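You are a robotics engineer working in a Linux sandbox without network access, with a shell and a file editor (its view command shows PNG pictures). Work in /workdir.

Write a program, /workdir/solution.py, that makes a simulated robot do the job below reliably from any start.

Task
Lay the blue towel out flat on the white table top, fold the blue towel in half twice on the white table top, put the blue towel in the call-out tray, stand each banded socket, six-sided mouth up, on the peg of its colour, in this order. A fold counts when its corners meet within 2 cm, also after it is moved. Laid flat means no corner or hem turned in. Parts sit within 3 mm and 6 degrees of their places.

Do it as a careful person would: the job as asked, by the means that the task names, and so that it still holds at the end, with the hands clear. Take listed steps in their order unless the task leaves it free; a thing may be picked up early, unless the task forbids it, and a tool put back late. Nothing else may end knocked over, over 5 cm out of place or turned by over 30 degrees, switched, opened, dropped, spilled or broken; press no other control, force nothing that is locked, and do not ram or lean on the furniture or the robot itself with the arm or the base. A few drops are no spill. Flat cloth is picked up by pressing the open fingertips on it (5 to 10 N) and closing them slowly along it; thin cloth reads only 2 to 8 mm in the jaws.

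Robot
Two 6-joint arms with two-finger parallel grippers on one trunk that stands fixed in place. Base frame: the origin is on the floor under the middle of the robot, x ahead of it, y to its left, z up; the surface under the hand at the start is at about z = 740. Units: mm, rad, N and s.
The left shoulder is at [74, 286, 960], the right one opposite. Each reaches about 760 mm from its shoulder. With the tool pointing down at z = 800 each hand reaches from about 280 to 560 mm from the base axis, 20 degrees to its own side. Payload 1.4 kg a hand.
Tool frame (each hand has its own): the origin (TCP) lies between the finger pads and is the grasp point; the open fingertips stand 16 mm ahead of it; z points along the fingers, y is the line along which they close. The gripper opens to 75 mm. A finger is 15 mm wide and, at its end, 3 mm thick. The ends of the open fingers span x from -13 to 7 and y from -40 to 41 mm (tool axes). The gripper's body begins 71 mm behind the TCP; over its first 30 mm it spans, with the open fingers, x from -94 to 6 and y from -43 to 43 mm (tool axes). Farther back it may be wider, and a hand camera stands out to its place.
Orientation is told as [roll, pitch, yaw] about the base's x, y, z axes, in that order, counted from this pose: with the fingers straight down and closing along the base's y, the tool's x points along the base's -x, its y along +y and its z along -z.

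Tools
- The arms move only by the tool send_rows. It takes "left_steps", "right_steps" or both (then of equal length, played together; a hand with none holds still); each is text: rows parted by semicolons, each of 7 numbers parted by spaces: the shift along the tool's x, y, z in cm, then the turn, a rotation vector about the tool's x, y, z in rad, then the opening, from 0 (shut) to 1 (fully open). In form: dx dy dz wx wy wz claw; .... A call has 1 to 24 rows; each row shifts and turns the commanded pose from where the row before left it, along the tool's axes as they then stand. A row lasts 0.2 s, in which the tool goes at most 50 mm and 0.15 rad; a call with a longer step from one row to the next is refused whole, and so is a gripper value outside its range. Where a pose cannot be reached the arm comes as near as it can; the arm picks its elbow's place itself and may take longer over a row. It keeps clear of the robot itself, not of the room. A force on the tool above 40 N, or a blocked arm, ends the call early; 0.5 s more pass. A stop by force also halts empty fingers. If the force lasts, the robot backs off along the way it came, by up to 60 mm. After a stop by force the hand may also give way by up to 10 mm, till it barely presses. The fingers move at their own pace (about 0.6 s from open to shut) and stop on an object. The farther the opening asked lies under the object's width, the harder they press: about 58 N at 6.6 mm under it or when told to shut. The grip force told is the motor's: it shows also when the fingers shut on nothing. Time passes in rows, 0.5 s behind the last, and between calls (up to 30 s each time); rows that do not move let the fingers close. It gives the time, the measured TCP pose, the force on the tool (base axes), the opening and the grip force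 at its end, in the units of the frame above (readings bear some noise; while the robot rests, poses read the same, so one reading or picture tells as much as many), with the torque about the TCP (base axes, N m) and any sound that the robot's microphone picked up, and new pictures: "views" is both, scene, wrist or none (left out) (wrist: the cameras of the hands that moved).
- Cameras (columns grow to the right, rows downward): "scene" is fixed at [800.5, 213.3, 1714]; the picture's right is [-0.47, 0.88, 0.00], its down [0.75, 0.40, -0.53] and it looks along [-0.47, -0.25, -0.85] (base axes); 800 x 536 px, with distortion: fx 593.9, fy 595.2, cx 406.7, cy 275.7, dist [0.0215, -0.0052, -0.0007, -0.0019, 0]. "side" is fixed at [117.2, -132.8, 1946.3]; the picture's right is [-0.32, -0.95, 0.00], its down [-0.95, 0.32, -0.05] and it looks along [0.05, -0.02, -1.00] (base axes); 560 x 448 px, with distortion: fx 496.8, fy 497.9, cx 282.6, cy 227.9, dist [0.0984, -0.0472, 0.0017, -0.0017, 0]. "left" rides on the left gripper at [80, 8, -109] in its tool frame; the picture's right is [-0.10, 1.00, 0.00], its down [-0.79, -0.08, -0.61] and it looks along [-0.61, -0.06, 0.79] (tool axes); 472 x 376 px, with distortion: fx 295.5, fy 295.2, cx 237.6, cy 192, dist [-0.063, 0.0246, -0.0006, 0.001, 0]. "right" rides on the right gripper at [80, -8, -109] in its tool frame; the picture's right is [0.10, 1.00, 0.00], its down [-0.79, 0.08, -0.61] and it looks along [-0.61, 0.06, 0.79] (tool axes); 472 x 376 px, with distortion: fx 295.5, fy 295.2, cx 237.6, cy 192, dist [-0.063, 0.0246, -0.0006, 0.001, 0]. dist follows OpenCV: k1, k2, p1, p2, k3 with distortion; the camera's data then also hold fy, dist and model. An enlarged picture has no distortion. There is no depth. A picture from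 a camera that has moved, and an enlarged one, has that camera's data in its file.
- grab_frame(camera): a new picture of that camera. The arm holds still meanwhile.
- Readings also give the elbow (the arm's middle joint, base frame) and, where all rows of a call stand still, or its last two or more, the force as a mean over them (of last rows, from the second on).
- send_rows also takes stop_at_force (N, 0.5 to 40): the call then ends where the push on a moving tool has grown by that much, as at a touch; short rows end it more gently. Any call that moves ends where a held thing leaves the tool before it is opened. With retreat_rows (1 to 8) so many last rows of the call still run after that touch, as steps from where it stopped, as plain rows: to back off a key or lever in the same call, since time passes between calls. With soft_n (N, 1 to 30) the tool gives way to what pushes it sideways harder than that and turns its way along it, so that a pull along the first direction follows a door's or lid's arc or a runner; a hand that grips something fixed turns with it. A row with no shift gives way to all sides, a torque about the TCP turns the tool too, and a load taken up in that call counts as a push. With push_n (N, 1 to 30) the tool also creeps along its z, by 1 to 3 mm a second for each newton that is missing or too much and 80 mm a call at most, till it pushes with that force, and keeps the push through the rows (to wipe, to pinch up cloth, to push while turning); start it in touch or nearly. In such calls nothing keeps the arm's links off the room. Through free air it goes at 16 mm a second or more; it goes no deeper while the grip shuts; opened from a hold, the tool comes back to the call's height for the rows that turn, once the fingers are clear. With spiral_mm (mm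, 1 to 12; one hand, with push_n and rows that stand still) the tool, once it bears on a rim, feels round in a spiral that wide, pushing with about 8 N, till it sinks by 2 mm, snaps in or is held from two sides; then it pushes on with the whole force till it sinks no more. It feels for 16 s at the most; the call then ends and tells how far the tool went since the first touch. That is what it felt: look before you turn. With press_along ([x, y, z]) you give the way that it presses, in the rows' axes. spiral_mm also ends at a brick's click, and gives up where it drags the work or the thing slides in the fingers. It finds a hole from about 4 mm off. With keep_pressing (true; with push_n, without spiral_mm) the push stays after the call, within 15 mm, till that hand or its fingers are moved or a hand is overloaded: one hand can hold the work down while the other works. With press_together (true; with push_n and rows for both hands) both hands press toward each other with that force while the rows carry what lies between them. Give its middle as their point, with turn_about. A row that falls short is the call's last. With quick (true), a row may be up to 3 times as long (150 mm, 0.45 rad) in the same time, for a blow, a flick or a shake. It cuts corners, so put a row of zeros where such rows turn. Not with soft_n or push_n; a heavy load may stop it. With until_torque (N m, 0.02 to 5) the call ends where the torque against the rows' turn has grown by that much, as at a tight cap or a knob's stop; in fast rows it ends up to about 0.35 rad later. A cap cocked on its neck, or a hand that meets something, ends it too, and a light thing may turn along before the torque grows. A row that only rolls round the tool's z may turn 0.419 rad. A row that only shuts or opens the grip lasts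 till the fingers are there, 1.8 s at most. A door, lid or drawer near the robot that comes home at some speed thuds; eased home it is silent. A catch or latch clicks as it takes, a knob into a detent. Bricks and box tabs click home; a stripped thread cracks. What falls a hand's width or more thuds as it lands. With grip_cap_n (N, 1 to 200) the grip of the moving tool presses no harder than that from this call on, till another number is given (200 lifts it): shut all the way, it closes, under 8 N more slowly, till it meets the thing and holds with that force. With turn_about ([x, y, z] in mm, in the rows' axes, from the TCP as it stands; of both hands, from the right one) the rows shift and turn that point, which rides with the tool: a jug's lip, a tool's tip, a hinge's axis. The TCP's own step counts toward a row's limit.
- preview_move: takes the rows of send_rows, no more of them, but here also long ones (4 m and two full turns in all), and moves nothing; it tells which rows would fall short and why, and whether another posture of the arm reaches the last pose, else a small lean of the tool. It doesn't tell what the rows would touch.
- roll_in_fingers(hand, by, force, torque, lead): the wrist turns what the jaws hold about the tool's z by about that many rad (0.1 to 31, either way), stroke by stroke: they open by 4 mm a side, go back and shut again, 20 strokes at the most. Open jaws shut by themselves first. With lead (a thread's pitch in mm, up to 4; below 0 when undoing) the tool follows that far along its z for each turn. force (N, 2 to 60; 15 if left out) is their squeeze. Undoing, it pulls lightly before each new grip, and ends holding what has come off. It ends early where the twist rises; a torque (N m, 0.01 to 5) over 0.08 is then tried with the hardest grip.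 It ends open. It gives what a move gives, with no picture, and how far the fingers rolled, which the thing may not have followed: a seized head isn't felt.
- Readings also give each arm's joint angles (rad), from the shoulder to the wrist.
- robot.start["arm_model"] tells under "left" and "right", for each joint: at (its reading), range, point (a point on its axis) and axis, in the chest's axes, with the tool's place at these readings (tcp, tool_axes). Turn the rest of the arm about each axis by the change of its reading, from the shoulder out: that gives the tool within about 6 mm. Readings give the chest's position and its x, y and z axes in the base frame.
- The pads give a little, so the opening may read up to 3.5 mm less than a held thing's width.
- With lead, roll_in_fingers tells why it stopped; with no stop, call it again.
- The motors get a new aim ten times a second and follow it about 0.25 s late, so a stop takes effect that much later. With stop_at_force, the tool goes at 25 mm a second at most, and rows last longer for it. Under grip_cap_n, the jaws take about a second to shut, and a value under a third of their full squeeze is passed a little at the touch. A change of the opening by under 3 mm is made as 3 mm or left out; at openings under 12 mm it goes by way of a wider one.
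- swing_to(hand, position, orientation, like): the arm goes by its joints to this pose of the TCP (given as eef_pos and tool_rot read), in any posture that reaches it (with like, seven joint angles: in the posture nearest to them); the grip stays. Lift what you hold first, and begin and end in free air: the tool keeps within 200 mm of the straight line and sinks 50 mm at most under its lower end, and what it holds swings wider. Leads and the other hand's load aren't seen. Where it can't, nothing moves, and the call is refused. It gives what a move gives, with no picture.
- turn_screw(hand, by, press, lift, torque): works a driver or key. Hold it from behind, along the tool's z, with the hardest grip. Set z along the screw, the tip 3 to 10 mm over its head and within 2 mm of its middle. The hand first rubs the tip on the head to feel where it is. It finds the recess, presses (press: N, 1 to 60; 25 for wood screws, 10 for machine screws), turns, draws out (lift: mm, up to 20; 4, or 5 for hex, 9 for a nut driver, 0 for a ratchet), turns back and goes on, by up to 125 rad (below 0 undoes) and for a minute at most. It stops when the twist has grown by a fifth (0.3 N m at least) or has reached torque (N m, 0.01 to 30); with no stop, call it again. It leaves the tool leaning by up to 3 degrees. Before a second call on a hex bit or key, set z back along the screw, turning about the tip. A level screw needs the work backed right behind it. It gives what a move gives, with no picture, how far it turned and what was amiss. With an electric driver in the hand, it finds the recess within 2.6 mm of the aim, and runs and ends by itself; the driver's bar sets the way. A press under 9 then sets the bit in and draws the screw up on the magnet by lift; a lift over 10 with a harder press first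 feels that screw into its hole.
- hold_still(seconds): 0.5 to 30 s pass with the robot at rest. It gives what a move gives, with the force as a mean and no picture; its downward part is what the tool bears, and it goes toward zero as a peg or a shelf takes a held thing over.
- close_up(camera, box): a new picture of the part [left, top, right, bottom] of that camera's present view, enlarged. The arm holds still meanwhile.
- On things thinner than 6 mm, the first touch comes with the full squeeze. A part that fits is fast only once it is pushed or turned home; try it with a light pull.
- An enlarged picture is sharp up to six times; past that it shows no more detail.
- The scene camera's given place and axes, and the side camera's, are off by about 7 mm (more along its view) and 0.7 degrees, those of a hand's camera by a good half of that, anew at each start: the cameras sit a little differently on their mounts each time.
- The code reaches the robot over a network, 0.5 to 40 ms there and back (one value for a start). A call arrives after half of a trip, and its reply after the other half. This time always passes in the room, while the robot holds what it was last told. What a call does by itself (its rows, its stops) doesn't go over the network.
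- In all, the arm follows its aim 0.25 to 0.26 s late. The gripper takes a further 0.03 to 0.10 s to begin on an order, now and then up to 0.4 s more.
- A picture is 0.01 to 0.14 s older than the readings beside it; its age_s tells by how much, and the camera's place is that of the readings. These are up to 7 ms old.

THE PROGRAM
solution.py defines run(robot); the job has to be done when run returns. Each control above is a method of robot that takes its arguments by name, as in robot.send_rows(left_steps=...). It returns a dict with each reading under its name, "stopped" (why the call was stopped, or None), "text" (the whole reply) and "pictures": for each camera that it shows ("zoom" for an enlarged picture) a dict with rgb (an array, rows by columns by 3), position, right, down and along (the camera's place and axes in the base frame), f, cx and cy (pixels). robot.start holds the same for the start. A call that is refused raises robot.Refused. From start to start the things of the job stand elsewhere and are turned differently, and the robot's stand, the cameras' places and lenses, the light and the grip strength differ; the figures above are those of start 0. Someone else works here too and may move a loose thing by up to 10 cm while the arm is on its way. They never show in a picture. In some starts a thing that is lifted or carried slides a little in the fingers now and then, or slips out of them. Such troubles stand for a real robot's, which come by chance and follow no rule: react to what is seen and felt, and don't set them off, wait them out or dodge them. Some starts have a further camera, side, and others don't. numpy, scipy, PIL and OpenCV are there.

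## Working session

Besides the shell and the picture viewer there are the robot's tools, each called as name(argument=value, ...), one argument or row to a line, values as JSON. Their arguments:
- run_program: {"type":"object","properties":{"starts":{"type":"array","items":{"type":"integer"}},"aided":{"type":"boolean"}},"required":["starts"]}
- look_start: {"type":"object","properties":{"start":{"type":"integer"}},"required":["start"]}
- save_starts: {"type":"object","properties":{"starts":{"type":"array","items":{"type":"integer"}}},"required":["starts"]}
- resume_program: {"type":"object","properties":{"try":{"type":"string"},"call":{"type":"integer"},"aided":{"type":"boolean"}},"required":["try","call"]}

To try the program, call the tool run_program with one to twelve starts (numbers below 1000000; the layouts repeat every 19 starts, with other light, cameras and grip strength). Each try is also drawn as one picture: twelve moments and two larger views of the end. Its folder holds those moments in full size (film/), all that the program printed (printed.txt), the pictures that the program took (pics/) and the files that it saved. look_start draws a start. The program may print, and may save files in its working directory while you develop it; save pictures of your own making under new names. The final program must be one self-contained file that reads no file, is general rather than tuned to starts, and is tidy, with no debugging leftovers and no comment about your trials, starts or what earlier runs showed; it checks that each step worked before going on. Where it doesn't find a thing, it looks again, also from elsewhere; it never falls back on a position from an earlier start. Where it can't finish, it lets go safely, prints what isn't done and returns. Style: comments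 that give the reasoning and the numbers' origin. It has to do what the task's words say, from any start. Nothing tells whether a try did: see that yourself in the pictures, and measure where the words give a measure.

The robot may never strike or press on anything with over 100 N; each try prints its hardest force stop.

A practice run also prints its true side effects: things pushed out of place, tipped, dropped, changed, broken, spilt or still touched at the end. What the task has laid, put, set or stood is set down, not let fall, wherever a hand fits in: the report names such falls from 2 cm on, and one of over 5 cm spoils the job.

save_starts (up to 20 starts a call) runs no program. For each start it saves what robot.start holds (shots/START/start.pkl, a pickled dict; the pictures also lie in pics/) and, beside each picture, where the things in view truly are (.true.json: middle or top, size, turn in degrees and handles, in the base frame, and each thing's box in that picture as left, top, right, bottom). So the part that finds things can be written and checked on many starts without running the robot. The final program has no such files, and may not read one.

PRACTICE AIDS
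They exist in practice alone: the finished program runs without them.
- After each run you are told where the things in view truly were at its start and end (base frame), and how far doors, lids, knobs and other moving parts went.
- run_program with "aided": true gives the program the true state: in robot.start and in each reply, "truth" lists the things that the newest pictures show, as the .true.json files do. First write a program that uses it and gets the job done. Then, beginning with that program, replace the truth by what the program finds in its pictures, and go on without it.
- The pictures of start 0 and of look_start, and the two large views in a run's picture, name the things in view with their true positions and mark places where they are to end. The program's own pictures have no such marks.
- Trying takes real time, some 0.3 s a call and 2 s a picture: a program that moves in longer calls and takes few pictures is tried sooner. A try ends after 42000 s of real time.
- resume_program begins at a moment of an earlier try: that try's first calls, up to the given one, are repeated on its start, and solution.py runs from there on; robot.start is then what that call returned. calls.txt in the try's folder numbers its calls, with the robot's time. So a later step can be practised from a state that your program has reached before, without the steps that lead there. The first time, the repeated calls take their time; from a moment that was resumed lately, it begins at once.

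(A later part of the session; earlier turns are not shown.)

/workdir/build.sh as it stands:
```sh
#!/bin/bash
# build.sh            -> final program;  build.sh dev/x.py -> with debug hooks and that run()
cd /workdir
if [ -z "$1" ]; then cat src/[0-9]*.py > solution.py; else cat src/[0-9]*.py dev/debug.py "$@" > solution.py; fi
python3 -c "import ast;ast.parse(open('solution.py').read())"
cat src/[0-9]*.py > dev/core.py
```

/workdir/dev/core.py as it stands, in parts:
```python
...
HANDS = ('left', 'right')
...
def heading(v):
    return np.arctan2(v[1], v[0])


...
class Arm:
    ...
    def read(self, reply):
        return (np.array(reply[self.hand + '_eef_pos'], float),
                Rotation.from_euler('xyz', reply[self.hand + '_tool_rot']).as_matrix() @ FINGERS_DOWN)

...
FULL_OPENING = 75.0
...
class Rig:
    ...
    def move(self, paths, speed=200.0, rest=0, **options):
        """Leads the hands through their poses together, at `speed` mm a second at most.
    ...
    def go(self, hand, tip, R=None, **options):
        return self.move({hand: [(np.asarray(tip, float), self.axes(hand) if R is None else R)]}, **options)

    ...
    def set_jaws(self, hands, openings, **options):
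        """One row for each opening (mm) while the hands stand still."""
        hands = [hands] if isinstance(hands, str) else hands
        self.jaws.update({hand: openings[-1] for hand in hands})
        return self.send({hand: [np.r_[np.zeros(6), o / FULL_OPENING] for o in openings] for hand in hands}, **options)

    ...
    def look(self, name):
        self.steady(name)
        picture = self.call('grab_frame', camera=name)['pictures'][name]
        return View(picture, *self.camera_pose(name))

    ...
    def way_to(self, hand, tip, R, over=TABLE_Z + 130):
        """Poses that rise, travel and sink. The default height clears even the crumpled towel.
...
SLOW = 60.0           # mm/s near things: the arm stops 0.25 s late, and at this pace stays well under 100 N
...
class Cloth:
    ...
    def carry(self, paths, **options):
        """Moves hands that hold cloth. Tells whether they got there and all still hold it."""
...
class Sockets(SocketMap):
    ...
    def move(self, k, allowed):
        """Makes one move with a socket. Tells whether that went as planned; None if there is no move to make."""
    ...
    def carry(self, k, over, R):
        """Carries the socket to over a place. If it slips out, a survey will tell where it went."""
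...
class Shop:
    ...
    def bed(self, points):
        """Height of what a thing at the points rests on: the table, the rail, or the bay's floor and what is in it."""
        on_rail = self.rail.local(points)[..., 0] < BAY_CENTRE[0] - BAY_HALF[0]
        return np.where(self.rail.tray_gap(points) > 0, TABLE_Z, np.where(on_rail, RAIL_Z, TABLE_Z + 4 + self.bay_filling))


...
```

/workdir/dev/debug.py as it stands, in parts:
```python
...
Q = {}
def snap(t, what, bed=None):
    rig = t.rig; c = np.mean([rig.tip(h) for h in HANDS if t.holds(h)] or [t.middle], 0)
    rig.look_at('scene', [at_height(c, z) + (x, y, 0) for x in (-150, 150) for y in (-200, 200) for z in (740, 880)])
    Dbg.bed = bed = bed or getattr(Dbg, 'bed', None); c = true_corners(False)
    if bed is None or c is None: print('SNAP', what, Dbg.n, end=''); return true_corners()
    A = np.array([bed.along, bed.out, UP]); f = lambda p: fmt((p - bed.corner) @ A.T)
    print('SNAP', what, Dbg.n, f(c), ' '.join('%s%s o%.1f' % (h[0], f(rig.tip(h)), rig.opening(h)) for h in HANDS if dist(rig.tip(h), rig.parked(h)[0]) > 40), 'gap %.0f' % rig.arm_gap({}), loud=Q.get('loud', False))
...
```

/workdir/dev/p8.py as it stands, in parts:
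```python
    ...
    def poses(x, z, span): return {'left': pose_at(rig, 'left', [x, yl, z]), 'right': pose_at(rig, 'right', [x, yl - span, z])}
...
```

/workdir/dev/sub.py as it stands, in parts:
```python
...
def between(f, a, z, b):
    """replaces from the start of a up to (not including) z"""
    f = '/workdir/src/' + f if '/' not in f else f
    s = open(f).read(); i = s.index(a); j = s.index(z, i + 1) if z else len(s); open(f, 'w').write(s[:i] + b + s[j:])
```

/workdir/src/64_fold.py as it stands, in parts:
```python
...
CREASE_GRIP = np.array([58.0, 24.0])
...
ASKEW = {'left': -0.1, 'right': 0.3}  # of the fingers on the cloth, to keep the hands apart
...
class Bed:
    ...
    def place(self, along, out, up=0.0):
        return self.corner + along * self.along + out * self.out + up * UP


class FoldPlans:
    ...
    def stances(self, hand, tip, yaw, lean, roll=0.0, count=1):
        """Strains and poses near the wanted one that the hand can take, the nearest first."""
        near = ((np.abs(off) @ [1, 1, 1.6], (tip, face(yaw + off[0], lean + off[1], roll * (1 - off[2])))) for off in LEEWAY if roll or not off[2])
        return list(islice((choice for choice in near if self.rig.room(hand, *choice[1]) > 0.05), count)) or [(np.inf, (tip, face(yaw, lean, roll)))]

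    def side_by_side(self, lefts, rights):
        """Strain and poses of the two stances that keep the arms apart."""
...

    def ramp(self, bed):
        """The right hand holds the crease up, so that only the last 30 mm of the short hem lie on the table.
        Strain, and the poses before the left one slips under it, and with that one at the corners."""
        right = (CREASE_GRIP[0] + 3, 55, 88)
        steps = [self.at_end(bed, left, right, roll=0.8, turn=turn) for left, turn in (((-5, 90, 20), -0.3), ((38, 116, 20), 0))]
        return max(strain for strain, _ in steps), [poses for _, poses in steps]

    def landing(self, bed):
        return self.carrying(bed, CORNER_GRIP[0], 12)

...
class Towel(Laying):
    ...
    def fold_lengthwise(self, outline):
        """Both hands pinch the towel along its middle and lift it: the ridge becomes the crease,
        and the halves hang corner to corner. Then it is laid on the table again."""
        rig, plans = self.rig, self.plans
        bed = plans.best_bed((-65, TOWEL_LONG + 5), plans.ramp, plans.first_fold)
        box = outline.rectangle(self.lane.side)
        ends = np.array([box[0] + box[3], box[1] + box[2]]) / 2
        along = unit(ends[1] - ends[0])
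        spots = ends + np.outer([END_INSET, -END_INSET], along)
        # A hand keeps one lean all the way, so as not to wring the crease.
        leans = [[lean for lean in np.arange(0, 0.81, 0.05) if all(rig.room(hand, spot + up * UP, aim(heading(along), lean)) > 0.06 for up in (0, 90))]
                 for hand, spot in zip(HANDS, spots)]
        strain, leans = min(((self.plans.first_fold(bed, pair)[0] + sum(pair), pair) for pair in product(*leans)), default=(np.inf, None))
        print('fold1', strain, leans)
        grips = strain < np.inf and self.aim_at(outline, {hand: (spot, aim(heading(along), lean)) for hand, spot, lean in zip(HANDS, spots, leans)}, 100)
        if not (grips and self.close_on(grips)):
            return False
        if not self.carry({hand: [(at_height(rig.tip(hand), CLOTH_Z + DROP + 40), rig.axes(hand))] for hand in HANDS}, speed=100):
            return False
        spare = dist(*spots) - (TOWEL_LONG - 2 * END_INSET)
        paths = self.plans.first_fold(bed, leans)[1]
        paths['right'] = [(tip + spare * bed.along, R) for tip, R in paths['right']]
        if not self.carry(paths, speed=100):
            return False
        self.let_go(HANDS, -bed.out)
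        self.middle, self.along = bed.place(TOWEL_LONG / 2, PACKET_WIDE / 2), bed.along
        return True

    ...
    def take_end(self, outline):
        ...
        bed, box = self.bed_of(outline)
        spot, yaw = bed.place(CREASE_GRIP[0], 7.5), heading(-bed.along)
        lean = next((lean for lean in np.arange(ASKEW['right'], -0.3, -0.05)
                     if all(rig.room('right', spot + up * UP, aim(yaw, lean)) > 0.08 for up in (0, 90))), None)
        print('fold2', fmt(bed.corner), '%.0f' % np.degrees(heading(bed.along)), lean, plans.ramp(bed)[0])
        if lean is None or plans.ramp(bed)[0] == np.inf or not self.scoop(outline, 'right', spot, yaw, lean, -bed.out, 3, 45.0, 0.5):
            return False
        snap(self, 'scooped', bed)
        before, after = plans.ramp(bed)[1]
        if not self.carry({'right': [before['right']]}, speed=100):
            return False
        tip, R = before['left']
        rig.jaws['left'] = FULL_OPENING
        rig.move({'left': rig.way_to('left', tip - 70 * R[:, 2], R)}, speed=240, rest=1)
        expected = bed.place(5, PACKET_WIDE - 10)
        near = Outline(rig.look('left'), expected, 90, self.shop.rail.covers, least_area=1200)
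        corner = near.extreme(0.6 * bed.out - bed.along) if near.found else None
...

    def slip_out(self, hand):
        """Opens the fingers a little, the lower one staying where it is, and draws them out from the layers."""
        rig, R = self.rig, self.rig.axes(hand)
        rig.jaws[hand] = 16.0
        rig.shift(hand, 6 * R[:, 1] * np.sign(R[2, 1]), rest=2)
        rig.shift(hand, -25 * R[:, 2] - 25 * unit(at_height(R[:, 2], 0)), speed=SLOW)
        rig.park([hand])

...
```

```bash
cd /workdir; cat src/30_rig.py src/60_towel.py
```

```text
# ----------------------------------------------------------------------------------------------
# Moving and looking, in the true frame
# ----------------------------------------------------------------------------------------------

class GiveUp(Exception):
    """The job cannot be carried on; the text says why."""


FULL_OPENING = 75.0
FINGER_END = np.array([-3.0, 0.0, 16.0])  # middle of the fingers' ends in the tool frame (task)
FINGER_APEX = np.array([[6.0, -39.3, 16.0], [6.0, 39.3, 16.0]])  # the open fingers' corners nearest the camera
ROWS_PER_CALL = 24
ROW_TURN = 0.12  # rad a row, under the 0.15 allowed
CHEST = np.array([[-130.0, -430.0, 800.0], [165.0, 430.0, 860.0]])  # the plate that bears the arms, from pictures
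# Points on the gripper's body (task), on the wrist behind it and on the camera's case, in the tool frame.
HAND_HULL = np.array([(x, y, z) for xs, ys, zs in (((-94, -44, 6), (-43, 0, 43), (-71, -101)), ((-85, 0), (-40, 40), (-140, -200)),
                                                   ((66, 97), (-24, 24), (-97, -125))) for x in xs for y in ys for z in zs], float)
OPEN_FINGERS = np.array([(-3, way * y, z) for way in (-1, 1) for y, z in ((41, 16), (46, -10), (50, -35))], float)
JAW_SLIDES = np.array([(x, y, z) for x in (-60, 0) for y in (-70, 70) for z in (-60, -100)], float)  # with the jaws open


def chest_gap(points):
    return np.linalg.norm(np.maximum(np.maximum(CHEST[0] - points, points - CHEST[1]), 0), axis=-1)


def yaw_of(R):
    return heading(np.cross(R[:, 1], UP))


def hull(tip, R, points=HAND_HULL):
    return tip + (points - FINGER_END) @ R.T


def pose_between(a, b, share):
    return a[0] + share * (b[0] - a[0]), a[1] @ rot(share * rotvec(a[1].T @ b[1]))


def row_share(a, b):
    """How much of a row's 50 mm and 0.15 rad a step takes."""
    return max(np.linalg.norm(b[0] - a[0]) / 49, np.linalg.norm(rotvec(a[1].T @ b[1])) / 0.147)


class Rig:
    """The robot with calibrated poses. A hand's pose is (place of the fingers' end, tool axes)."""

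    def __init__(self, robot):
        self.robot = robot
        self.reply = robot.start
        self.arms = {hand: Arm(hand, robot.start) for hand in HANDS}
        self.fixed = {name: View(picture) for name, picture in robot.start['pictures'].items() if name not in HANDS}
        self.lenses = {name: View(picture) for name, picture in robot.start['pictures'].items()}
        self.jaws = {hand: FULL_OPENING for hand in HANDS}
        self.ground = lambda points: TABLE_Z  # height of what stands under the points, once that is known
        self.at_rest = True

    def call(self, control, **arguments):
        reply = getattr(self.robot, control)(**arguments)
        if 'left_eef_pos' in reply:
            self.reply = reply
        return reply

    def joints(self, hand):
        return joints_for(hand, *self.arms[hand].read(self.reply))

    def pose(self, hand):
        p, R = self.arms[hand].true_pose(self.joints(hand))
        return p + R @ FINGER_END, R

    def tip(self, hand):
        return self.pose(hand)[0]

    def axes(self, hand):
        return self.pose(hand)[1]

    def opening(self, hand):
        return self.reply[hand + '_opening']

    def joints_at(self, hand, tip, R):
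        return self.arms[hand].motor_joints(tip - R @ FINGER_END, R)

    def room(self, hand, tip, R):
        """How freely the hand takes the pose: rad to a joint's stop, with 100 mm to chest or table counted as 1."""
        joints = self.arms[hand].room(tip - R @ FINGER_END, R)
        if joints < 0:
            return joints
        points = hull(tip, R)
        mast = dist(tip - 257 * R[:, 2], [0, 0]) - 130  # the wrist must stay off the post between the shoulders
        shoulder = min(dist(part[part[:, 2] < 1050], SHOULDER[hand]).min(initial=200) - least  # and the hand off its arm's foot
                       for part, least in ((points, 70), (hull(tip, R, JAW_SLIDES), 97)))
        gap = min(chest_gap(np.vstack([points, hull(tip, R, OPEN_FINGERS)])).min(), (points[:, 2] - self.ground(points)).min(), mast, shoulder)
        return min(joints, gap / 100)

    def body(self, hand, tip, R):
        """Points all along the arm and round the hand."""
        points, _ = chain(hand, self.joints_at(hand, tip, R))
        return np.vstack([np.linspace(a, b, 5) for a, b in zip(points, points[1:])] + [hull(tip, R)])

    def arm_gap(self, poses):
        """Between the two arms. Under some 45 mm the robot holds them back, and does not tell."""
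        left, right = (self.body(hand, *(poses.get(hand) or self.pose(hand))) for hand in HANDS)
        return np.linalg.norm(left[:, None] - right, axis=-1).min()

    def leg(self, hand, begin, end, count):
        """Motor joints along a straight line, or along an even joint move if the line leaves the reach."""
        parts = np.arange(1, count + 1) / count
        line = np.array([self.joints_at(hand, *pose_between(begin, end, share)) for share in parts])
        first = self.joints_at(hand, *begin)
        jumps = np.abs(np.diff(np.vstack([first, line]), axis=0)).max()
        if (line > JOINT_LOW).all() and (line < JOINT_HIGH).all() and jumps < 0.5:
            return line
        return first + parts[:, None] * (np.clip(line[-1], JOINT_LOW + 0.02, JOINT_HIGH - 0.02) - first)

    def move(self, paths, speed=200.0, rest=0, **options):
        """Leads the hands through their poses together, at `speed` mm a second at most.

        Each move starts from the measured pose, so what the soft joints fell short of before is
        made good. Returns the last reply; its "stopped" tells if the move ended early.
        """
        paths = {hand: [self.pose(hand)] + [self.within_reach(hand, *pose, margin=0.0) for pose in path] for hand, path in paths.items()}
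        poses = {hand: [self.arms[hand].read(self.reply)] for hand in paths}
        for k in range(1, max(map(len, paths.values()))):
            ends = {hand: (path[min(k - 1, len(path) - 1)], path[min(k, len(path) - 1)]) for hand, path in paths.items()}
            count, over = 1, max(max(np.linalg.norm(b[0] - a[0]) / (0.2 * speed),
                                     np.linalg.norm(rotvec(a[1].T @ b[1])) / ROW_TURN) for a, b in ends.values())
            for _ in range(4):  # where the joints lead, the hand goes farther than the straight line
                count = int(np.clip(np.ceil(count * over), 1, 100))
                legs = {hand: [(points[4], R) for points, R in (chain(hand, q) for q in self.leg(hand, *ends[hand], count))]
                        for hand in paths}
                over = max(row_share(a, b) for hand in paths for a, b in zip(poses[hand][-1:] + legs[hand], legs[hand]))
                if over <= 1:
                    break
            for step in range(count):
                parts = int(np.ceil(max(row_share(poses[hand][-1], legs[hand][step]) for hand in paths) + 1e-6))
                for hand in paths:
                    poses[hand] += [pose_between(poses[hand][-1], legs[hand][step], (part + 1) / parts) for part in range(parts)]
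        rows = {hand: [np.r_[a[1].T @ (b[0] - a[0]) / 10, rotvec(a[1].T @ b[1]), self.jaws[hand] / FULL_OPENING]
                       for a, b in zip(chain_, chain_[1:] + chain_[-1:] * rest)] for hand, chain_ in poses.items()}
        return self.send(rows, **options)

    def send(self, rows, **options):
        count, self.at_rest = len(next(iter(rows.values()))), False
        for first in range(0, count, ROWS_PER_CALL):
            steps = {hand + '_steps': ';'.join(' '.join('%.5f' % v for v in (*row[:6], np.clip(row[6], 0, 1)))
                                                for row in part[first:first + ROWS_PER_CALL])
                     for hand, part in rows.items()}
            reply = self.call('send_rows', **steps, **options)
            if reply['stopped']:
                break
        return reply

    def go(self, hand, tip, R=None, **options):
        return self.move({hand: [(np.asarray(tip, float), self.axes(hand) if R is None else R)]}, **options)

    def shift(self, hands, by, **options):
        hands = [hands] if isinstance(hands, str) else hands
        return self.move({hand: [(self.tip(hand) + by, self.axes(hand))] for hand in hands}, **options)

    def set_jaws(self, hands, openings, **options):
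        """One row for each opening (mm) while the hands stand still."""
        hands = [hands] if isinstance(hands, str) else hands
        self.jaws.update({hand: openings[-1] for hand in hands})
        return self.send({hand: [np.r_[np.zeros(6), o / FULL_OPENING] for o in openings] for hand in hands}, **options)

    def camera_pose(self, name):
        if name in HANDS:
            return self.arms[name].camera_pose(self.joints(name))
        return self.fixed[name].p, self.fixed[name].R

    def steady(self, name):
        """A picture is older than the readings, so a hand's camera must be at rest for its pose to be known."""
        if name in HANDS and not self.at_rest:
            self.call('hold_still', seconds=0.5)
            self.at_rest = True

    def look(self, name):
        self.steady(name)
        picture = self.call('grab_frame', camera=name)['pictures'][name]
        return View(picture, *self.camera_pose(name))

    def outlook(self, name):
        """The camera's present pose and lens, without taking a picture."""
        return View(self.lenses[name].picture, *self.camera_pose(name))

    def look_at(self, name, points):
        """An enlarged picture that just holds the points, as far as the camera covers them."""
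        self.steady(name)
        whole = self.outlook(name)
        uv = np.clip(whole.pixels(points).reshape(-1, 2), 0, whole.size)
        share = np.clip((np.ptp(uv, axis=0) / whole.size).max(), 1 / 6, 1)  # sharp up to six times (task)
        half = share * whole.size / 2
        middle = np.clip((uv.min(0) + uv.max(0)) / 2, half, whole.size - half)
        box = [int(v) for v in np.r_[middle - half, middle + half]]
        picture = self.call('close_up', camera=name, box=box)['pictures']['zoom']
        return View(picture, *self.camera_pose(name))

    def parked(self, hand):
        """Swung out to its own side, a hand hides nothing of the table from the fixed cameras."""
        yaw = 1.6 if hand == 'left' else -1.6
        return at_height(SHOULDER[hand] + 260 * toward(yaw), 950), aim(yaw)

    def park(self, hands=HANDS):
        """Parks the hands together, and one by one if they stop each other."""
        for group in [hands] + [[hand] for hand in hands] * 2:
            away = [hand for hand in group if np.linalg.norm(self.tip(hand) - self.parked(hand)[0]) > 30]
            if away:
                self.jaws.update({hand: FULL_OPENING for hand in away})
                self.move({hand: self.way_to(hand, *self.parked(hand)) for hand in away}, speed=240)

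    def way_to(self, hand, tip, R, over=TABLE_Z + 130):
        """Poses that rise, travel and sink. The default height clears even the crumpled towel.

        The travel keeps on an arc round the shoulder, as a straight line could cut the chest.
        """
        now, R0 = self.pose(hand)
        way = []
        if now[2] < over - 15:
            way.append(self.within_reach(hand, at_height(now, over), R0))
        a, b = now - SHOULDER[hand], tip - SHOULDER[hand]
        if abs(wrap(heading(b) - heading(a))) > 0.9:
            q = (self.joints_at(hand, *(way[-1] if way else (now, R0)))
                 + self.joints_at(hand, *self.within_reach(hand, at_height(tip, max(over, tip[2])), R))) / 2
            p, middle = self.arms[hand].true_pose(q)
            p = p + middle @ FINGER_END
            way.append(self.within_reach(hand, at_height(p, max(p[2], over)), middle))
        if tip[2] < over - 15:
            way.append(self.within_reach(hand, at_height(tip, over), R))
        return way + [(tip, R)]

    def within_reach(self, hand, tip, R, margin=0.08):
        """The pose itself, or one with the fingers leaning outward, then raised, then drawn in, as little as needed."""
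        outward = unit(at_height(tip - SHOULDER[hand], 0))
        for short in (0, 25, 50, 100):
            for rise in range(0, 100, 12):
                for lean in np.arange(0, 1.5, 0.05):
                    pose = tip + rise * UP - short * outward, rot(np.cross(outward, UP) * lean) @ R
                    if self.room(hand, *pose) > margin:
                        return pose
        return tip, R

    def reached(self, hand, tip):
        return np.linalg.norm(self.tip(hand) - tip) < 15  # the soft joints rest up to a centimetre off (task)

    def clear_of_fingers(self, hand, view, points):
        """Which points the hand's camera sees past its open fingers."""
        place, axes = self.arms[hand].camera_in_tool()
        sight = (points - view.p) @ view.R @ axes.T
        # Where the sight lines pass the fingers' face that is turned to the camera.
        _, y, z = np.moveaxis(place + sight * ((FINGER_APEX[0, 0] - place[0]) / np.minimum(sight[..., :1], -1e-3)), -1, 0)
        return view.shows(points) & ((z > 24) | ((np.abs(y) < 32) & (z > -30)))

    def carry_poses(self, hand, points, yaw):
        """Poses through the points with one yaw, as near to the wanted one as the arm allows."""
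        best = (np.inf, None)
        for turn in sorted(np.arange(-3.0, 3.1, 0.2), key=abs):
            poses = [self.within_reach(hand, point, aim(yaw + turn)) for point in points]
            miss = max(np.linalg.norm(pose[0] - point) + 1000 * (self.room(hand, *pose) < 0.05) for pose, point in zip(poses, points))
            best = min(best, (miss + 25 * abs(turn), poses), key=lambda choice: choice[0])
            if best[0] <= 25 * abs(turn) + 5:
                break
        return best[1]

    def least_lean(self, hand, points, yaw):
        """The least lean with which level jaws reach all the points, or None."""
        for lean in list(np.arange(0, 0.85, 0.05)) + [-0.1, -0.2, -0.3]:
            if all(self.room(hand, point, aim(yaw, lean)) > 0.06 for point in points):
                return lean
        return None


# ----------------------------------------------------------------------------------------------
# Taking hold of the towel and letting it go
# ----------------------------------------------------------------------------------------------

PINCH_OPENING = 48.0  # the towel is stiff: between fingers much closer than 40 mm it does not buckle up
PINCH_FORCE = 7.0     # the task asks for 5 to 10 N
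WIPE_FORCE = 2.5      # enough to draw the whole towel along
INSET = 9.0           # of the fingertips from the outline
HELD = INSET + 1.5 + PINCH_OPENING  # from the hem to where the cloth leaves the inner finger
SET_DOWN = 8.0        # height of the fingers' ends over the cloth's bed when they let go
SLOW = 60.0           # mm/s near things: the arm stops 0.25 s late, and at this pace stays well under 100 N
ARM_GAP = 60.0
LONGEST_HANG = 500.0  # held this high near a corner, the towel clears the tray and the sockets


class Cloth:
    def __init__(self, shop):
        self.shop, self.rig, self.lane = shop, shop.rig, shop.lane
        self.middle = shop.lane.place(TOWEL_SHORT / 2, 100)

    def survey(self, park=True):
        """The towel's outlines in the fixed cameras, the one seen most from above first."""
        rig, shop = self.rig, self.shop
        if park:
            rig.park()
        for half in (340, 520):
            square = [self.middle + (x, y, 0) for x in (-half, half) for y in (-half, half)]
            views = [rig.look_at(name, square) for name in rig.fixed]
            outlines = [o for o in (Outline(view, self.middle, half + 100, shop.rail.covers) for view in views) if o.found]
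            whole = [o for o in outlines if self.in_full_view(o)]
            if whole or not park:
                break
        outlines = sorted(whole or outlines, key=lambda o: -unit(o.view.p - o.middle)[2])
        if not outlines:
            raise GiveUp('the towel was not found')
        self.middle = outlines[0].middle
        return outlines

    def in_full_view(self, outline):
        arms = np.vstack([self.rig.body(hand, *self.rig.pose(hand)) for hand in HANDS])
        view, rim = outline.view, outline.rim[::10]
        sights = (rim - view.p) / np.linalg.norm(rim - view.p, axis=1, keepdims=True)
        return view.shows(rim, 3).all() and np.linalg.norm(np.cross(sights[:, None], arms - view.p), axis=-1).min() > 40

    def holds(self, hand):
        return self.rig.jaws[hand] == 0 and self.rig.opening(hand) > 0.7  # empty jaws read 0, cloth 1.3 mm or more

    def plan_pinch(self, outline, hand, corner, yaw):
        """Cost, spot and tool axes of the best pinch at a corner, or None if it is out of reach.

        The ridge should run along `yaw`, where the cloth will be pulled taut; it then leaves no pleat.
        """
        rig, best = self.rig, None
        for turn in (0, 0.25, -0.25, 0.5, -0.5, 0.8, -0.8, 1.2, -1.2, 1.57):
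            for flip in (0, np.pi):
                cost = 40 * abs(turn) + 8 * flip
                spot = outline.pinch_spot(corner, aim(yaw + turn), PINCH_OPENING, INSET, self.shop.free_for_fingers)
                if spot is None or (best and cost + dist(spot, corner) >= best[0]):
                    continue
                lean = rig.least_lean(hand, [spot, spot + 40 * UP], yaw + turn + flip)
                if lean is None:
                    continue
                R = aim(yaw + turn + flip, lean)
                cost += dist(spot, corner) + 25 * abs(lean)
                if (best is None or cost < best[0]) and min(rig.arm_gap({hand: (spot + up * UP, R)}) for up in (0, 65, 130)) > ARM_GAP:
                    best = cost, spot, R
        return best

    def hover(self, hand, spot, R, height):
        """Brings the open hand over a spot. Returns its camera's view, or None if it did not get there."""
        rig = self.rig
        rig.jaws[hand] = FULL_OPENING
        over = rig.within_reach(hand, at_height(spot, TABLE_Z) + height * R[:, 2] / R[2, 2], R)
        rig.move({hand: rig.way_to(hand, *over)}, speed=240, rest=1)
        return rig.look(hand) if rig.reached(hand, over[0]) else None

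    def aim_at_corner(self, hand, corner, spot, R, opening, inset):
        """The hand's own camera settles the last millimetres. None if the towel no longer lies as it was seen."""
        view = self.hover(hand, spot, R, 65)
        near = view and Outline(view, spot, 130, self.shop.rail.covers, least_area=1200)
        exact = near.pinch_spot(corner, R, opening, inset, self.shop.free_for_fingers) if near and near.found else None
        if exact is None or dist(exact, spot) > max(30, 0.65 * opening):
            return None
        return self.rig.within_reach(hand, at_height(exact, self.shop.bed(exact)), R, margin=0.02)

    def pinch_corners(self, grips):
        """Takes the cloth at corners: {hand: (corner, spot, axes)}. Where layers lie on each other, it takes a wider and firmer pinch."""
        for opening, inset, force in ((PINCH_OPENING, INSET, PINCH_FORCE), (56.0, 14.0, 10.0), (72.0, 12.0, 15.0)):
            poses = {}
            for hand in [hand for hand in grips if not self.holds(hand)]:
                poses[hand] = self.aim_at_corner(hand, *grips[hand], opening, inset)
                if poses[hand] is None:
                    return False
            if not poses or self.close_on(poses, opening, force):
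                return True
        return False

    def aim_at(self, outline, poses, height):
        """Corrects poses on the flat or folded towel by the hands' cameras, which see its hems from `height`.
        None if the towel no longer lies as it was seen."""
        exact = {}
        for hand, (spot, R) in poses.items():
            view = self.hover(hand, spot, R, height / R[2, 2] ** 2)  # a leaning camera sees the table only far ahead
            spot = view and outline.as_seen(spot, view, lambda points: self.rig.clear_of_fingers(hand, view, points))
            if spot is None:
                return None
            exact[hand] = at_height(spot, TABLE_Z), R
        return exact

    def pressing(self, hands, force):
        down = unit(sum(self.rig.axes(hand).T @ -UP for hand in hands))
        return dict(push_n=force, press_along=down.tolist())

    def slide_jaws(self, hands, opening, force, motion=lambda a, b: np.zeros(6)):
        """Opens or shuts fingertips that press on the cloth, 6 mm a row. `motion` gives the hand's shift
        and turn in the base's axes while the opening goes from a to b."""
        rig = self.rig
        rig.jaws.update({hand: opening for hand in hands})
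        for _ in range(5):  # a ridge that buckles between the fingers can pass for a loss and end the call
            now = max(rig.opening(hand) for hand in hands)
            openings = np.r_[np.linspace(now, opening, int(abs(opening - now) / 6) + 2), opening, opening]
            rows = {hand: [] for hand in hands}
            for hand in hands:
                R = rig.axes(hand)
                for a, b in zip(openings, openings[1:]):
                    shift, turn = np.split(motion(a, b), 2)
                    rows[hand].append(np.r_[R.T @ shift / 10, R.T @ turn, b / FULL_OPENING])
                    R = rot(turn) @ R
            if 'left the tool' not in (rig.send(rows, **self.pressing(hands, force))['stopped'] or ''):
                break

    def touch_down(self, poses, opening, force, thick=2.0):
        rig, hands = self.rig, list(poses)
        rig.jaws.update({hand: opening for hand in hands})
        for height, speed in ((45, 150), (thick + 12, SLOW), (thick + 5, SLOW)):  # each step makes good what the last one fell short of
            goals = {hand: [(spot + height * UP, R)] for hand, (spot, R) in poses.items()}
            if rig.move(goals, speed=speed)['stopped'] or not all(rig.reached(hand, goals[hand][0][0]) for hand in hands):
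                return False
        for hand in hands:
            rig.set_jaws(hand, [opening] * 8, **self.pressing([hand], force))
        return True

    def close_on(self, poses, opening=PINCH_OPENING, force=PINCH_FORCE, thick=2.0, **motion):
        if not self.touch_down(poses, opening, force, thick):
            return False
        rig = self.rig
        self.slide_jaws(list(poses), 0, force, **motion)
        return self.carry({hand: [(at_height(rig.tip(hand), spot[2] + 25 + thick), rig.axes(hand) if motion else R)]
                           for hand, (spot, R) in poses.items()}, speed=100)

    def carry(self, paths, **options):
        """Moves hands that hold cloth. Tells whether they got there and all still hold it."""
        for _ in range(6):
            stopped = self.rig.move(paths, **options)['stopped']
            if not (stopped and 'left the tool' in stopped and all(map(self.holds, paths))):
                break
            # A ridge that settles in the jaws can pass for a loss and end the call; go on from there.
            passed = min(np.linalg.norm([pose[0] - self.rig.tip(hand) for pose in path], axis=1).argmin() for hand, path in paths.items())
            paths = {hand: path[passed:] for hand, path in paths.items()}
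        return not stopped and all(map(self.holds, paths))

    def let_go(self, hands, along=np.zeros(3)):
        """Opens the fingers. Moving by half the opening meanwhile keeps the trailing finger at rest."""
        rig = self.rig
        rig.jaws.update({hand: PINCH_OPENING for hand in hands})
        rig.shift(hands, along * PINCH_OPENING / 2, speed=SLOW, rest=2)
        rig.shift(hands, UP * 50, speed=120)

    def back_off(self, hand):
        """Opens the fingers and draws them out of the cloth the way they point."""
        self.rig.set_jaws(hand, [30] * 2)
        self.rig.shift(hand, -90 * self.rig.axes(hand)[:, 2], speed=120)

    def wipe(self, steps):
        """Both hands press lightly on the near corners and draw them toward the robot and apart.

        A step is (toward, apart, opening). Pressing harder, the fingertips would stick to the table.
        """
        rig, lane = self.rig, self.lane
        rig.jaws.update({hand: steps[-1][2] for hand in HANDS})
        rig.send({hand: [np.r_[rig.axes(hand).T @ (way * apart * lane.side - near * lane.out) / 10, 0, 0, 0, gap / FULL_OPENING]
                         for near, apart, gap in steps] for hand, way in zip(HANDS, (-1, 1))}, **self.pressing(HANDS, WIPE_FORCE))
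        rig.move({hand: [(rig.tip(hand) + by, rig.axes(hand)) for by in (20 * UP, 60 * UP + 20 * lane.out)] for hand in HANDS}, speed=120)

    def put_down(self):
        """Draws whatever is still held onto the lane in a line, so that nothing falls and no heap forms."""
        rig, lane = self.rig, self.lane
        if all(map(self.holds, HANDS)) and np.linalg.norm(rig.tip('left') - rig.tip('right')) < 220:  # too close to move side by side
            self.back_off('left')
        hands = [hand for hand in HANDS if self.holds(hand)]
        rig.park([hand for hand in HANDS if hand not in hands])
        paths = {}
        for hand in hands:
            tip, way = rig.tip(hand), []
            if tip[2] > TABLE_Z + 60 or lane.gap(tip) > 30:
                side = np.clip((tip - lane.origin) @ lane.side, 15, TOWEL_LONG)
                first, last = (side, side) if len(hands) == 2 else (60, 400) if hand == 'right' else (120, 15)
                high = max(tip[2] - TABLE_Z, 220) if lane.gap(tip) < 30 else max(tip[2] - TABLE_Z, LONGEST_HANG)
                way = [at_height(tip, TABLE_Z + high), lane.place(240, first, high), lane.place(240, first, min(high, 380))]
                tip = lane.place(60, last)
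            paths[hand] = rig.carry_poses(hand, way + [at_height(tip, CLOTH_Z + 2 * SET_DOWN)], yaw_of(rig.axes(hand)))
        if hands:
            self.carry(paths, speed=150)
            self.let_go(hands)
            self.middle = lane.place(TOWEL_SHORT / 2, TOWEL_LONG / 2)

    def hem_poses(self, span, way, left_way=None):
        """Poses that lead the hem between the hands along (out, up) over the lane; the left end may lag."""
        rig, lane, inset = self.rig, self.lane, 15.0
        line = rig.tip('right') - rig.tip('left')
        turn = wrap(heading(lane.side) - heading(line)) if dist(line, [0, 0]) > 150 else 0.0
        left_way = left_way or way
        sides = np.sqrt(span ** 2 - (np.subtract(way, left_way) ** 2).sum(1))
        return {'left': rig.carry_poses('left', [lane.place(out, inset, up) for out, up in left_way], heading(lane.side)),
                'right': rig.carry_poses('right', [lane.place(out, inset + side, up) for (out, up), side in zip(way, sides)],
                                         yaw_of(rig.axes('right')) + turn)}
```

```bash
cd /workdir; cat src/10_geometry.py | head -80; cat dev/debug.py dev/p36.py dev/q.py dev/t58.py
```

```text
from itertools import islice, product

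import cv2
import numpy as np
from scipy import ndimage
from scipy.optimize import least_squares, linear_sum_assignment
from scipy.spatial.transform import Rotation

HANDS = ('left', 'right')
UP = np.array([0.0, 0.0, 1.0])
TABLE_Z = 740.0  # given in the task


# ----------------------------------------------------------------------------------------------
# Geometry and the arms' kinematics
# ----------------------------------------------------------------------------------------------

def rot(v):
    """Rotation matrix of a rotation vector."""
    return cv2.Rodrigues(np.asarray(v, float))[0]


def rotvec(R):
    return Rotation.from_matrix(R).as_rotvec()


def unit(v):
    v = np.asarray(v, float)
    return v / max(np.linalg.norm(v), 1e-9)


def dist(a, b):
    """Distance on the table, heights left aside."""
    return np.hypot(*np.moveaxis(np.asarray(a, float)[..., :2] - np.asarray(b, float)[..., :2], -1, 0))


def at_height(p, z):
    p = np.asarray(p, float)
    return np.concatenate([p[..., :2], np.broadcast_to(np.asarray(z, float)[..., None], p.shape[:-1] + (1,))], -1)


def heading(v):
    return np.arctan2(v[1], v[0])


def toward(angle):
    return np.array([np.cos(angle), np.sin(angle), 0.0])


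def wrap(angle):
    return (angle + np.pi) % (2 * np.pi) - np.pi


FINGERS_DOWN = np.diag([-1.0, 1.0, -1.0])


def aim(yaw, lean=0.0):
    """Tool axes with the fingers leaning from straight down toward `yaw`; the jaws close level."""
    return rot([0, 0, yaw]) @ rot([0, -lean, 0]) @ FINGERS_DOWN


def trailing(R, forward, angle):
    """Tool axes tilted so that the fingers point back against the way that the hand goes."""
    return rot(np.cross(UP, forward) * angle) @ R


# Link lengths and joint ranges as robot.start["arm_model"] gives them. The joints are taken as
# base turn, shoulder, elbow, wrist pitch, wrist yaw and roll.
SHOULDER = {'left': np.array([60.0, 300.0, 960.0]), 'right': np.array([60.0, -300.0, 960.0])}
SHOULDER_OUT, UPPER_ARM, FOREARM, FOREARM_BEND, WRIST = 20.0, 264.0, 252.24, 0.2402, 74.0
WRIST_TO_TCP = np.array([43.6, 0.0, 166.5])
# The elbow is kept 0.25 rad from straight, which costs 4 mm of reach: a stretched arm cannot tell forces.
JOINT_LOW = np.array([-2.58, -1.535, FOREARM_BEND + 0.25, -1.535, -1.535, -2.059])
JOINT_HIGH = np.array([2.58, 2.059, 3.054, 1.535, 1.535, 2.059])


def chain(hand, q):
    """Places of shoulder, elbow, wrist pitch, wrist yaw and TCP, and the tool's axes."""
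    R = rot([0, 0, q[0]])
    points = [SHOULDER[hand] + R[:, 0] * SHOULDER_OUT]


# ---- dev only ----
import time, pickle
np.set_printoptions(suppress=True, linewidth=200)
def fmt(a, n=0):
    a = np.round(np.asarray(a, float), n)
    return str((a.astype(int) if n == 0 else a).tolist()).replace(' ', '')
import builtins
_log = open('log.txt', 'w') if __name__ != 'offline' else None
def print(*a, loud=False, **k):
    builtins.print(*a, file=_log, flush=True, **k)
    if loud: builtins.print(*a, **k)
class Dbg:
    cal = None
    truth = {}; n = 0; verbose = True; views = []; t0 = time.time(); rig = None
_call = Rig.call
def _dcall(self, control, **a):
    t = time.time(); r = _call(self, control, **a); Dbg.n += 1; Dbg.rig = self
    for th in r.get('truth') or []:
        Dbg.truth[th['name'] + ('_bay' if th['name'] == 'call-out tray' and 'top' in th else '')] = th
    if control == 'send_rows' and (Dbg.verbose or r['stopped']):
        hs = [h for h in HANDS if h + '_steps' in a]
        print('  #%d t%.0f' % (Dbg.n, r['clock']), 'r%d' % (a[hs[0] + '_steps'].count(';') + 1), ' | '.join('%s %s F%s o%.1f g%.0f' % (h[0], fmt(self.tip(h)), fmt(r[h + '_force']), r[h + '_opening'], r[h + '_gripper_force']) for h in hs), (r['stopped'] or '')[:110])
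    return r
Rig.call = _dcall
def _keep(f):
    def g(self, name, *a):
        v = f(self, name, *a)
        Dbg.views.append(dict(n=Dbg.n, name=name, p=v.p, R=v.R, pic={k: x for k, x in v.picture.items() if k != 'rgb'}, poses={h: self.pose(h) for h in HANDS}, truth=dict(Dbg.truth), corners=true_corners(False) if Dbg.cal and Dbg.cal.rail and 'call-out tray_bay' in Dbg.truth else None, opening={h: self.opening(h) for h in HANDS}))
        v.n = Dbg.n; cv2.imwrite('v%03d_%s.png' % (Dbg.n, name), v.rgb[..., ::-1])
        pickle.dump(Dbg.views, open('views.pkl', 'wb'))
        return v
    return g
Rig.look = _keep(Rig.look); Rig.look_at = _keep(Rig.look_at)
def true_corners(show=True):
    t = Dbg.truth.get('blue towel')
    if t is None: return None
    c = mine(t['own_corners'])
    if show: print('     towel', fmt(c), t['lies_open'], 'top', t['top_z'], 'apart', fmt(sorted(np.linalg.norm(c[i] - c[j]) for i in range(4) for j in range(i)), 0)[1:-1].split(',')[1::4])
    return c
def mine(p):
    T = Dbg.truth['call-out tray_bay']; Q = rot([0, 0, np.radians(T['yaw'] + 90)])
    return Dbg.cal.rail.place((np.asarray(p, float) - T['top']) @ Q + BAY_CENTRE)
_ci = Calibration.__init__
def _dci(self, rig):
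    _ci(self, rig); Dbg.cal = self
    for th in rig.robot.start.get('truth') or []:
        Dbg.truth[th['name'] + ('_bay' if th['name'] == 'call-out tray' and 'top' in th else '')] = th
Calibration.__init__ = _dci
def save_state(rig, cal, **more):
    pickle.dump(dict(arms={h: (a.error, a.mount) for h, a in rig.arms.items()}, fixed={n: (v.picture, v.p, v.R) for n, v in rig.fixed.items()},
        lenses={n: v.picture for n, v in rig.lenses.items()}, rail=(*cal.rail.origin[:2], cal.rail.yaw), truth=Dbg.truth, **more), open('state.pkl', 'wb'))
def load_state(robot, path, n=0):
    s = pickle.load(open(path, 'rb'))
    rig = Rig.__new__(Rig); rig.robot = robot; rig.reply = robot.start; rig.arms = {}; rig.at_rest = False
    for h in HANDS:
        a = Arm.__new__(Arm); a.hand = h; a.error, a.mount = s['arms'][h]; rig.arms[h] = a
    rig.fixed = {n: View(*v) for n, v in s['fixed'].items()}; rig.lenses = {n: View(p) for n, p in s['lenses'].items()}
    if 'left_opening' in robot.start:
        rig.jaws = {h: 0.0 if robot.start[h + '_gripper_force'] > 3 else min(75.0, robot.start[h + '_opening']) for h in HANDS}
    Dbg.truth.update(s.get('truth', {})); cal = Calibration(rig); cal.rail = Rail(*s['rail']); Dbg.n = n; Dbg.rig = rig
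    pickle.dump(s, open('state.pkl', 'wb'))
    return rig, cal, s
def restore(robot):
    """Claims the first queued experiment whose moment matches the clock."""
    import glob, os
    for f in sorted(glob.glob('/workdir/tmp/queue/*.pkl')):
        q = pickle.load(open(f, 'rb'))
        t = float(open('/workdir/runs/%s/calls.txt' % q['run']).read().split('\n')[q['call'] - 1].split()[1])
        if abs(t - robot.start['clock']) < 0.11:
            try: os.rename(f, f + '.done')
            except OSError: continue
            break
    else: raise SystemExit('nothing queued')
    rig, cal, s = load_state(robot, '/workdir/runs/%s/state.pkl' % q['run'], q['call'])
    shop = Shop.__new__(Shop); shop.rig, shop.rail = rig, cal.rail; rig.ground = shop.ground
    shop.edge = TableEdge.__new__(TableEdge); vars(shop.edge).update(s['edge'])
    shop.lane = Lane.__new__(Lane); vars(shop.lane).update(s['lane']); shop.sockets = {COLOURS.index(k) if isinstance(k, str) else k: p for k, p in s['sockets'].items()}; shop.bay_filling = 0.0
    print('EXP', q, loud=True); Q.update(q)
    return rig, shop, q
def true_sockets(): return {COLOURS.index(k.split()[0]): mine(t['centre']) for k, t in Dbg.truth.items() if 'socket' in k}
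def check_sockets(s):
    if not Dbg.truth: return
    T = true_sockets()
    print('   err', ' '.join('%s %s t%d' % (COLOURS[k][:3], fmt(s.places[k] - T[k]) if k in s.places else 'MISSING', Dbg.truth[COLOURS[k] + ' banded socket']['tilt']) for k in T if k not in s.places or np.linalg.norm(s.places[k] - T[k]) > 5 or Dbg.truth[COLOURS[k] + ' banded socket']['tilt'] > 5))
def check_one(k, centre):
    if Dbg.truth: print('   true', fmt(true_sockets()[k] - centre, 1), 't%d' % Dbg.truth[COLOURS[k] + ' banded socket']['tilt'], '#%d' % Dbg.n)
def check_held(k, move):
    if Dbg.truth: print('   would end off by', fmt(true_sockets()[k] + move - Dbg.cal.rail.place(PEGS[k]) - 15 * UP, 1))
_sv = Cloth.survey
def _dsv(self, **k):
    o = _sv(self, **k); print('survey at', Dbg.n, len(o)); true_corners(); return o
Cloth.survey = _dsv
Q = {}
def snap(t, what, bed=None):
    rig = t.rig; c = np.mean([rig.tip(h) for h in HANDS if t.holds(h)] or [t.middle], 0)
    rig.look_at('scene', [at_height(c, z) + (x, y, 0) for x in (-150, 150) for y in (-200, 200) for z in (740, 880)])
    Dbg.bed = bed = bed or getattr(Dbg, 'bed', None); c = true_corners(False)
    if bed is None or c is None: print('SNAP', what, Dbg.n, end=''); return true_corners()
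    A = np.array([bed.along, bed.out, UP]); f = lambda p: fmt((p - bed.corner) @ A.T)
    print('SNAP', what, Dbg.n, f(c), ' '.join('%s%s o%.1f' % (h[0], f(rig.tip(h)), rig.opening(h)) for h in HANDS if dist(rig.tip(h), rig.parked(h)[0]) > 40), 'gap %.0f' % rig.arm_gap({}), loud=Q.get('loud', False))
def guarded(f):
    import traceback
    def g(robot):
        try: f(robot)
        except Exception: traceback.print_exc(file=_log); print('CRASH', ' '.join(traceback.format_exc().split('\n')[-5:])[-300:], loud=True)
    return g
def metrics(what, t):
    c = true_corners(False)
    if c is None: return print('RES %-6s' % what, 't%.0f #%d' % (t.rig.reply['clock'], Dbg.n), loud=True)
    D = np.linalg.norm(c[:, None] - c, axis=-1)
    print('RES %-6s' % what, 't%.0f #%d' % (t.rig.reply['clock'], Dbg.n), 'open', Dbg.truth['blue towel']['lies_open'], 'd01 %.0f d23 %.0f d03 %.0f d12 %.0f d02 %.0f d13 %.0f' % (D[0, 1], D[2, 3], D[0, 3], D[1, 2], D[0, 2], D[1, 3]), loud=True)
    return D
def fold_data(t, state):
    metrics('state%d' % state, t); rig = t.rig
    if state >= 2 and Dbg.truth:
        for name in rig.fixed: rig.look_at(name, [t.middle + (x, y, 0) for x in (-150, 150) for y in (-150, 150)])
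        c = true_corners(False)
        if np.ptp(c, axis=0).max() < 60:
            c = c.mean(0); hand = min(HANDS, key=lambda h: dist(c, SHOULDER[h])); yaw = heading(c - SHOULDER[hand])
            rig.move({hand: rig.way_to(hand, *rig.within_reach(hand, c + 90 * UP + 20 * toward(yaw), aim(yaw, 0.3)))}, speed=240, rest=1)
            rig.look_at(hand, c + 60 * BOX); rig.park()
        print('fold data till', Dbg.n)
# from a resumed moment: carry on with the job from state Q['done']
@guarded
def run(robot):
    rig, shop, q = restore(robot)
    t = Towel(shop); t.middle = shop.lane.place(100, TOWEL_LONG / 2)
    steps = t.fold_lengthwise, t.fold_across, t.put_in_tray
    if 'along' in q: t.along = toward(np.radians(q['along']))
    outline = t.survey()[0]
    for done in range(q['done'], q.get('last', 3)):
        made = steps[done](outline)
        t.put_down(); outline = t.survey()[0]
        print('STEP', done, made, loud=True); metrics('state%d' % (done + made), t); snap(t, 'end%d' % done)
        ok = [lambda: t.is_folded(outline, TOWEL_LONG), lambda: t.is_folded(outline, PACKET_LONG), lambda: t.is_in_tray(outline)][done]()
        print('ok', ok, loud=True)
        if not made: break
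"""q.py RUN CALL "k=v,..." ... : queue experiments"""
import sys, pickle, time
for i, a in enumerate(sys.argv[3:] or ['']):
    pickle.dump(dict(run=sys.argv[1], call=int(sys.argv[2]), **eval('dict(%s)' % a)), open('/workdir/tmp/queue/%.3f_%d.pkl' % (time.time(), i), 'wb'))
from mock import *
for n, x, y, yaw in ((0, 316, -190, -85), (0, 300, -230, -70), (7, 290, -170, -70), (7, 265, -170, -55), (5, 285, -200, -85), (11, 295, 60, -70)):
    robot, rig, shop = setup(n); shop.lane = Lane(shop.rail, shop.edge, []); shop.sockets = {}
    bed = Bed([x, y, 0], toward(np.radians(yaw))); ha, ho = heading(bed.along), heading(bed.out); A = np.array([bed.along, bed.out, UP])
    d = np.array([-.08, .46, -.88]) @ A
    for zr in (135, 160):
      tr = bed.place(66, 60, zr); tl = tr + np.array([-42, 42, -82]) @ A
      R = next(R for R in (face(ho + k, l, -np.pi / 2 * .8) for k, l in ((.3, .9), (.3, .7), (.15, .7), (0, .6))) if rig.room('right', tr, R) > .04)
      row = []
      for sign in (1, -1):
        res = []
        for psi, lean, rho in product(np.arange(-.75, .1, .15), np.arange(.7, 1.45, .1), np.arange(.5, 1.3, .15)):
            L = face(ha + psi, lean, rho if sign > 0 else rho - np.pi); yy, f = L[:, 1], L[:, 2]
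            h = unit(d - (d @ yy) * yy); askew = np.arcsin(f @ h); mis = abs(np.arcsin(d @ yy))
            c = abs(askew + .1) + 1.5 * mis
            if c < 1.2: res.append((c, psi, lean, rho, askew, mis, L))
        for r in sorted(res, key=lambda r: r[0]):
            L = r[-1]
            if min(rig.room('left', tl, L), rig.room('left', tl - 60 * L[:, 2], L)) > .04:
                g = rig.arm_gap({'left': (tl, L), 'right': (tr, R)})
                if g > 60: row.append('%d %s g%.0f' % (sign, fmt(r[1:6], 2), g)); break
      print(n, x, y, yaw, zr, ' | '.join(row))
```

```bash
cd /workdir/dev; cat sub.py; cat > /tmp/e.py <<'EOF'
from sub import *
between('64_fold.py', "    def ramp(self, bed):", "    def landing(self, bed):", '''    def dangling(self, bed):
        """The right hand holds the crease up, so that the corners dangle. Strain, and the poses with the left fingers round them."""
        right = bed.place(CREASE_GRIP[0] + 8, 60, Q.get('zr', 150))
        left = bed.place(CREASE_GRIP[0] + 8 - 42, 60 + 42, Q.get('zr', 150) - 82)
        return self.side_by_side(self.stances('left', left, heading(bed.along) - 0.3, 1.15, 0.5 - np.pi, 25),
                                 self.stances('right', right, heading(bed.out) + ASKEW['right'], 0.9, -0.4 * np.pi, 25))

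''')
between('64_fold.py', "        before, after = plans.ramp(bed)[1]", "    def slip_out(self, hand):", '''        poses = plans.dangling(bed)[1]
        if not self.carry({'right': [poses['right']]}, speed=100):
            return False
        tip, R = poses['left']
        rig.jaws['left'] = FULL_OPENING
        rig.move({'left': rig.way_to('left', tip - 70 * R[:, 2], R)}, speed=240, rest=1)
        snap(self, 'dangling', bed); rig.look('left'); rig.look('right')
        rig.go('left', tip, R, speed=SLOW, rest=1)
        snap(self, 'round', bed); rig.look('left')
        rig.set_jaws('left', [50, 30, 15, 0, 0])
        rig.look('left'); rig.look('right')
        return all(map(self.holds, HANDS))

''')
import re
p='/workdir/src/64_fold.py'; s=open(p).read(); s=s.replace('plans.ramp','plans.dangling'); open(p,'w').write(s)
EOF
python3 /tmp/e.py; cat t54.py; cd ..; ./build.sh dev/p36.py
```

```text
def sub(f, a, b, n=1):
    f = '/workdir/src/' + f if '/' not in f else f
    s = open(f).read(); assert s.count(a) >= 1, (f, a[:60]); open(f, 'w').write(s.replace(a, b, n))
def between(f, a, z, b):
    """replaces from the start of a up to (not including) z"""
    f = '/workdir/src/' + f if '/' not in f else f
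    s = open(f).read(); i = s.index(a); j = s.index(z, i + 1) if z else len(s); open(f, 'w').write(s[:i] + b + s[j:])
from mock import *
for n in map(int, sys.argv[1:]):
    robot, rig, shop = setup(n); shop.lane = Lane(shop.rail, shop.edge, []); shop.sockets = {k: p for k, p in shop.sockets.items() if shop.lane.gap(p) > 65}
    P = FoldPlans(shop)
    for args in (((-65, TOWEL_LONG + 5), P.ramp, P.first_fold), ((-45, PACKET_LONG + 25), P.landing, P.trailing_out, P.into_tray))[:int(__import__("os").environ.get("K", 2))]:
        t0 = time.time(); LOG.clear()
        try: bed = P.best_bed(*args)
        except GiveUp as e: print(n, e); continue
        print(n, LOG[-1], '%.0fs' % (time.time() - t0), 'gaps', [round(rig.arm_gap(p)) for p in (P.ramp(bed)[1] if len(args) == 3 else P.trailing_out(bed)[1] + [P.landing(bed)[1]])])Traceback (most recent call last):
  File "/tmp/e.py", line 1, in <module>
    from sub import *
ModuleNotFoundError: No module named 'sub'
```

```bash
cd /workdir/dev; PYTHONPATH=. python3 /tmp/e.py; sed -i 's/P.ramp(bed)\[1\]/[P.dangling(bed)[1]]/; s/P.ramp/P.dangling/' t54.py; cd ..; ./build.sh dev/p36.py; cd dev; K=1 python3 t54.py 0 7 5 11
```

```text
0 bed 0.53 [279,-193,740] -85 [0.2,0.33] 1s gaps [81]
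7 bed 0.35 [265,-187,740] -85 [0.1,0.25] 3s gaps [93]
5 bed 0.53 [285,-190,740] -85 [0.2,0.33] 4s gaps [81]
11 bed 0.00 [275,60,740] -85 [0.0,0.0] 6s gaps [104]
```

```bash
cd /workdir/dev; rm -f ../tmp/queue/*.pkl; python3 q.py 065_start7 150 "done=0,last=2,loud=True"
```

```text
(no output)
```

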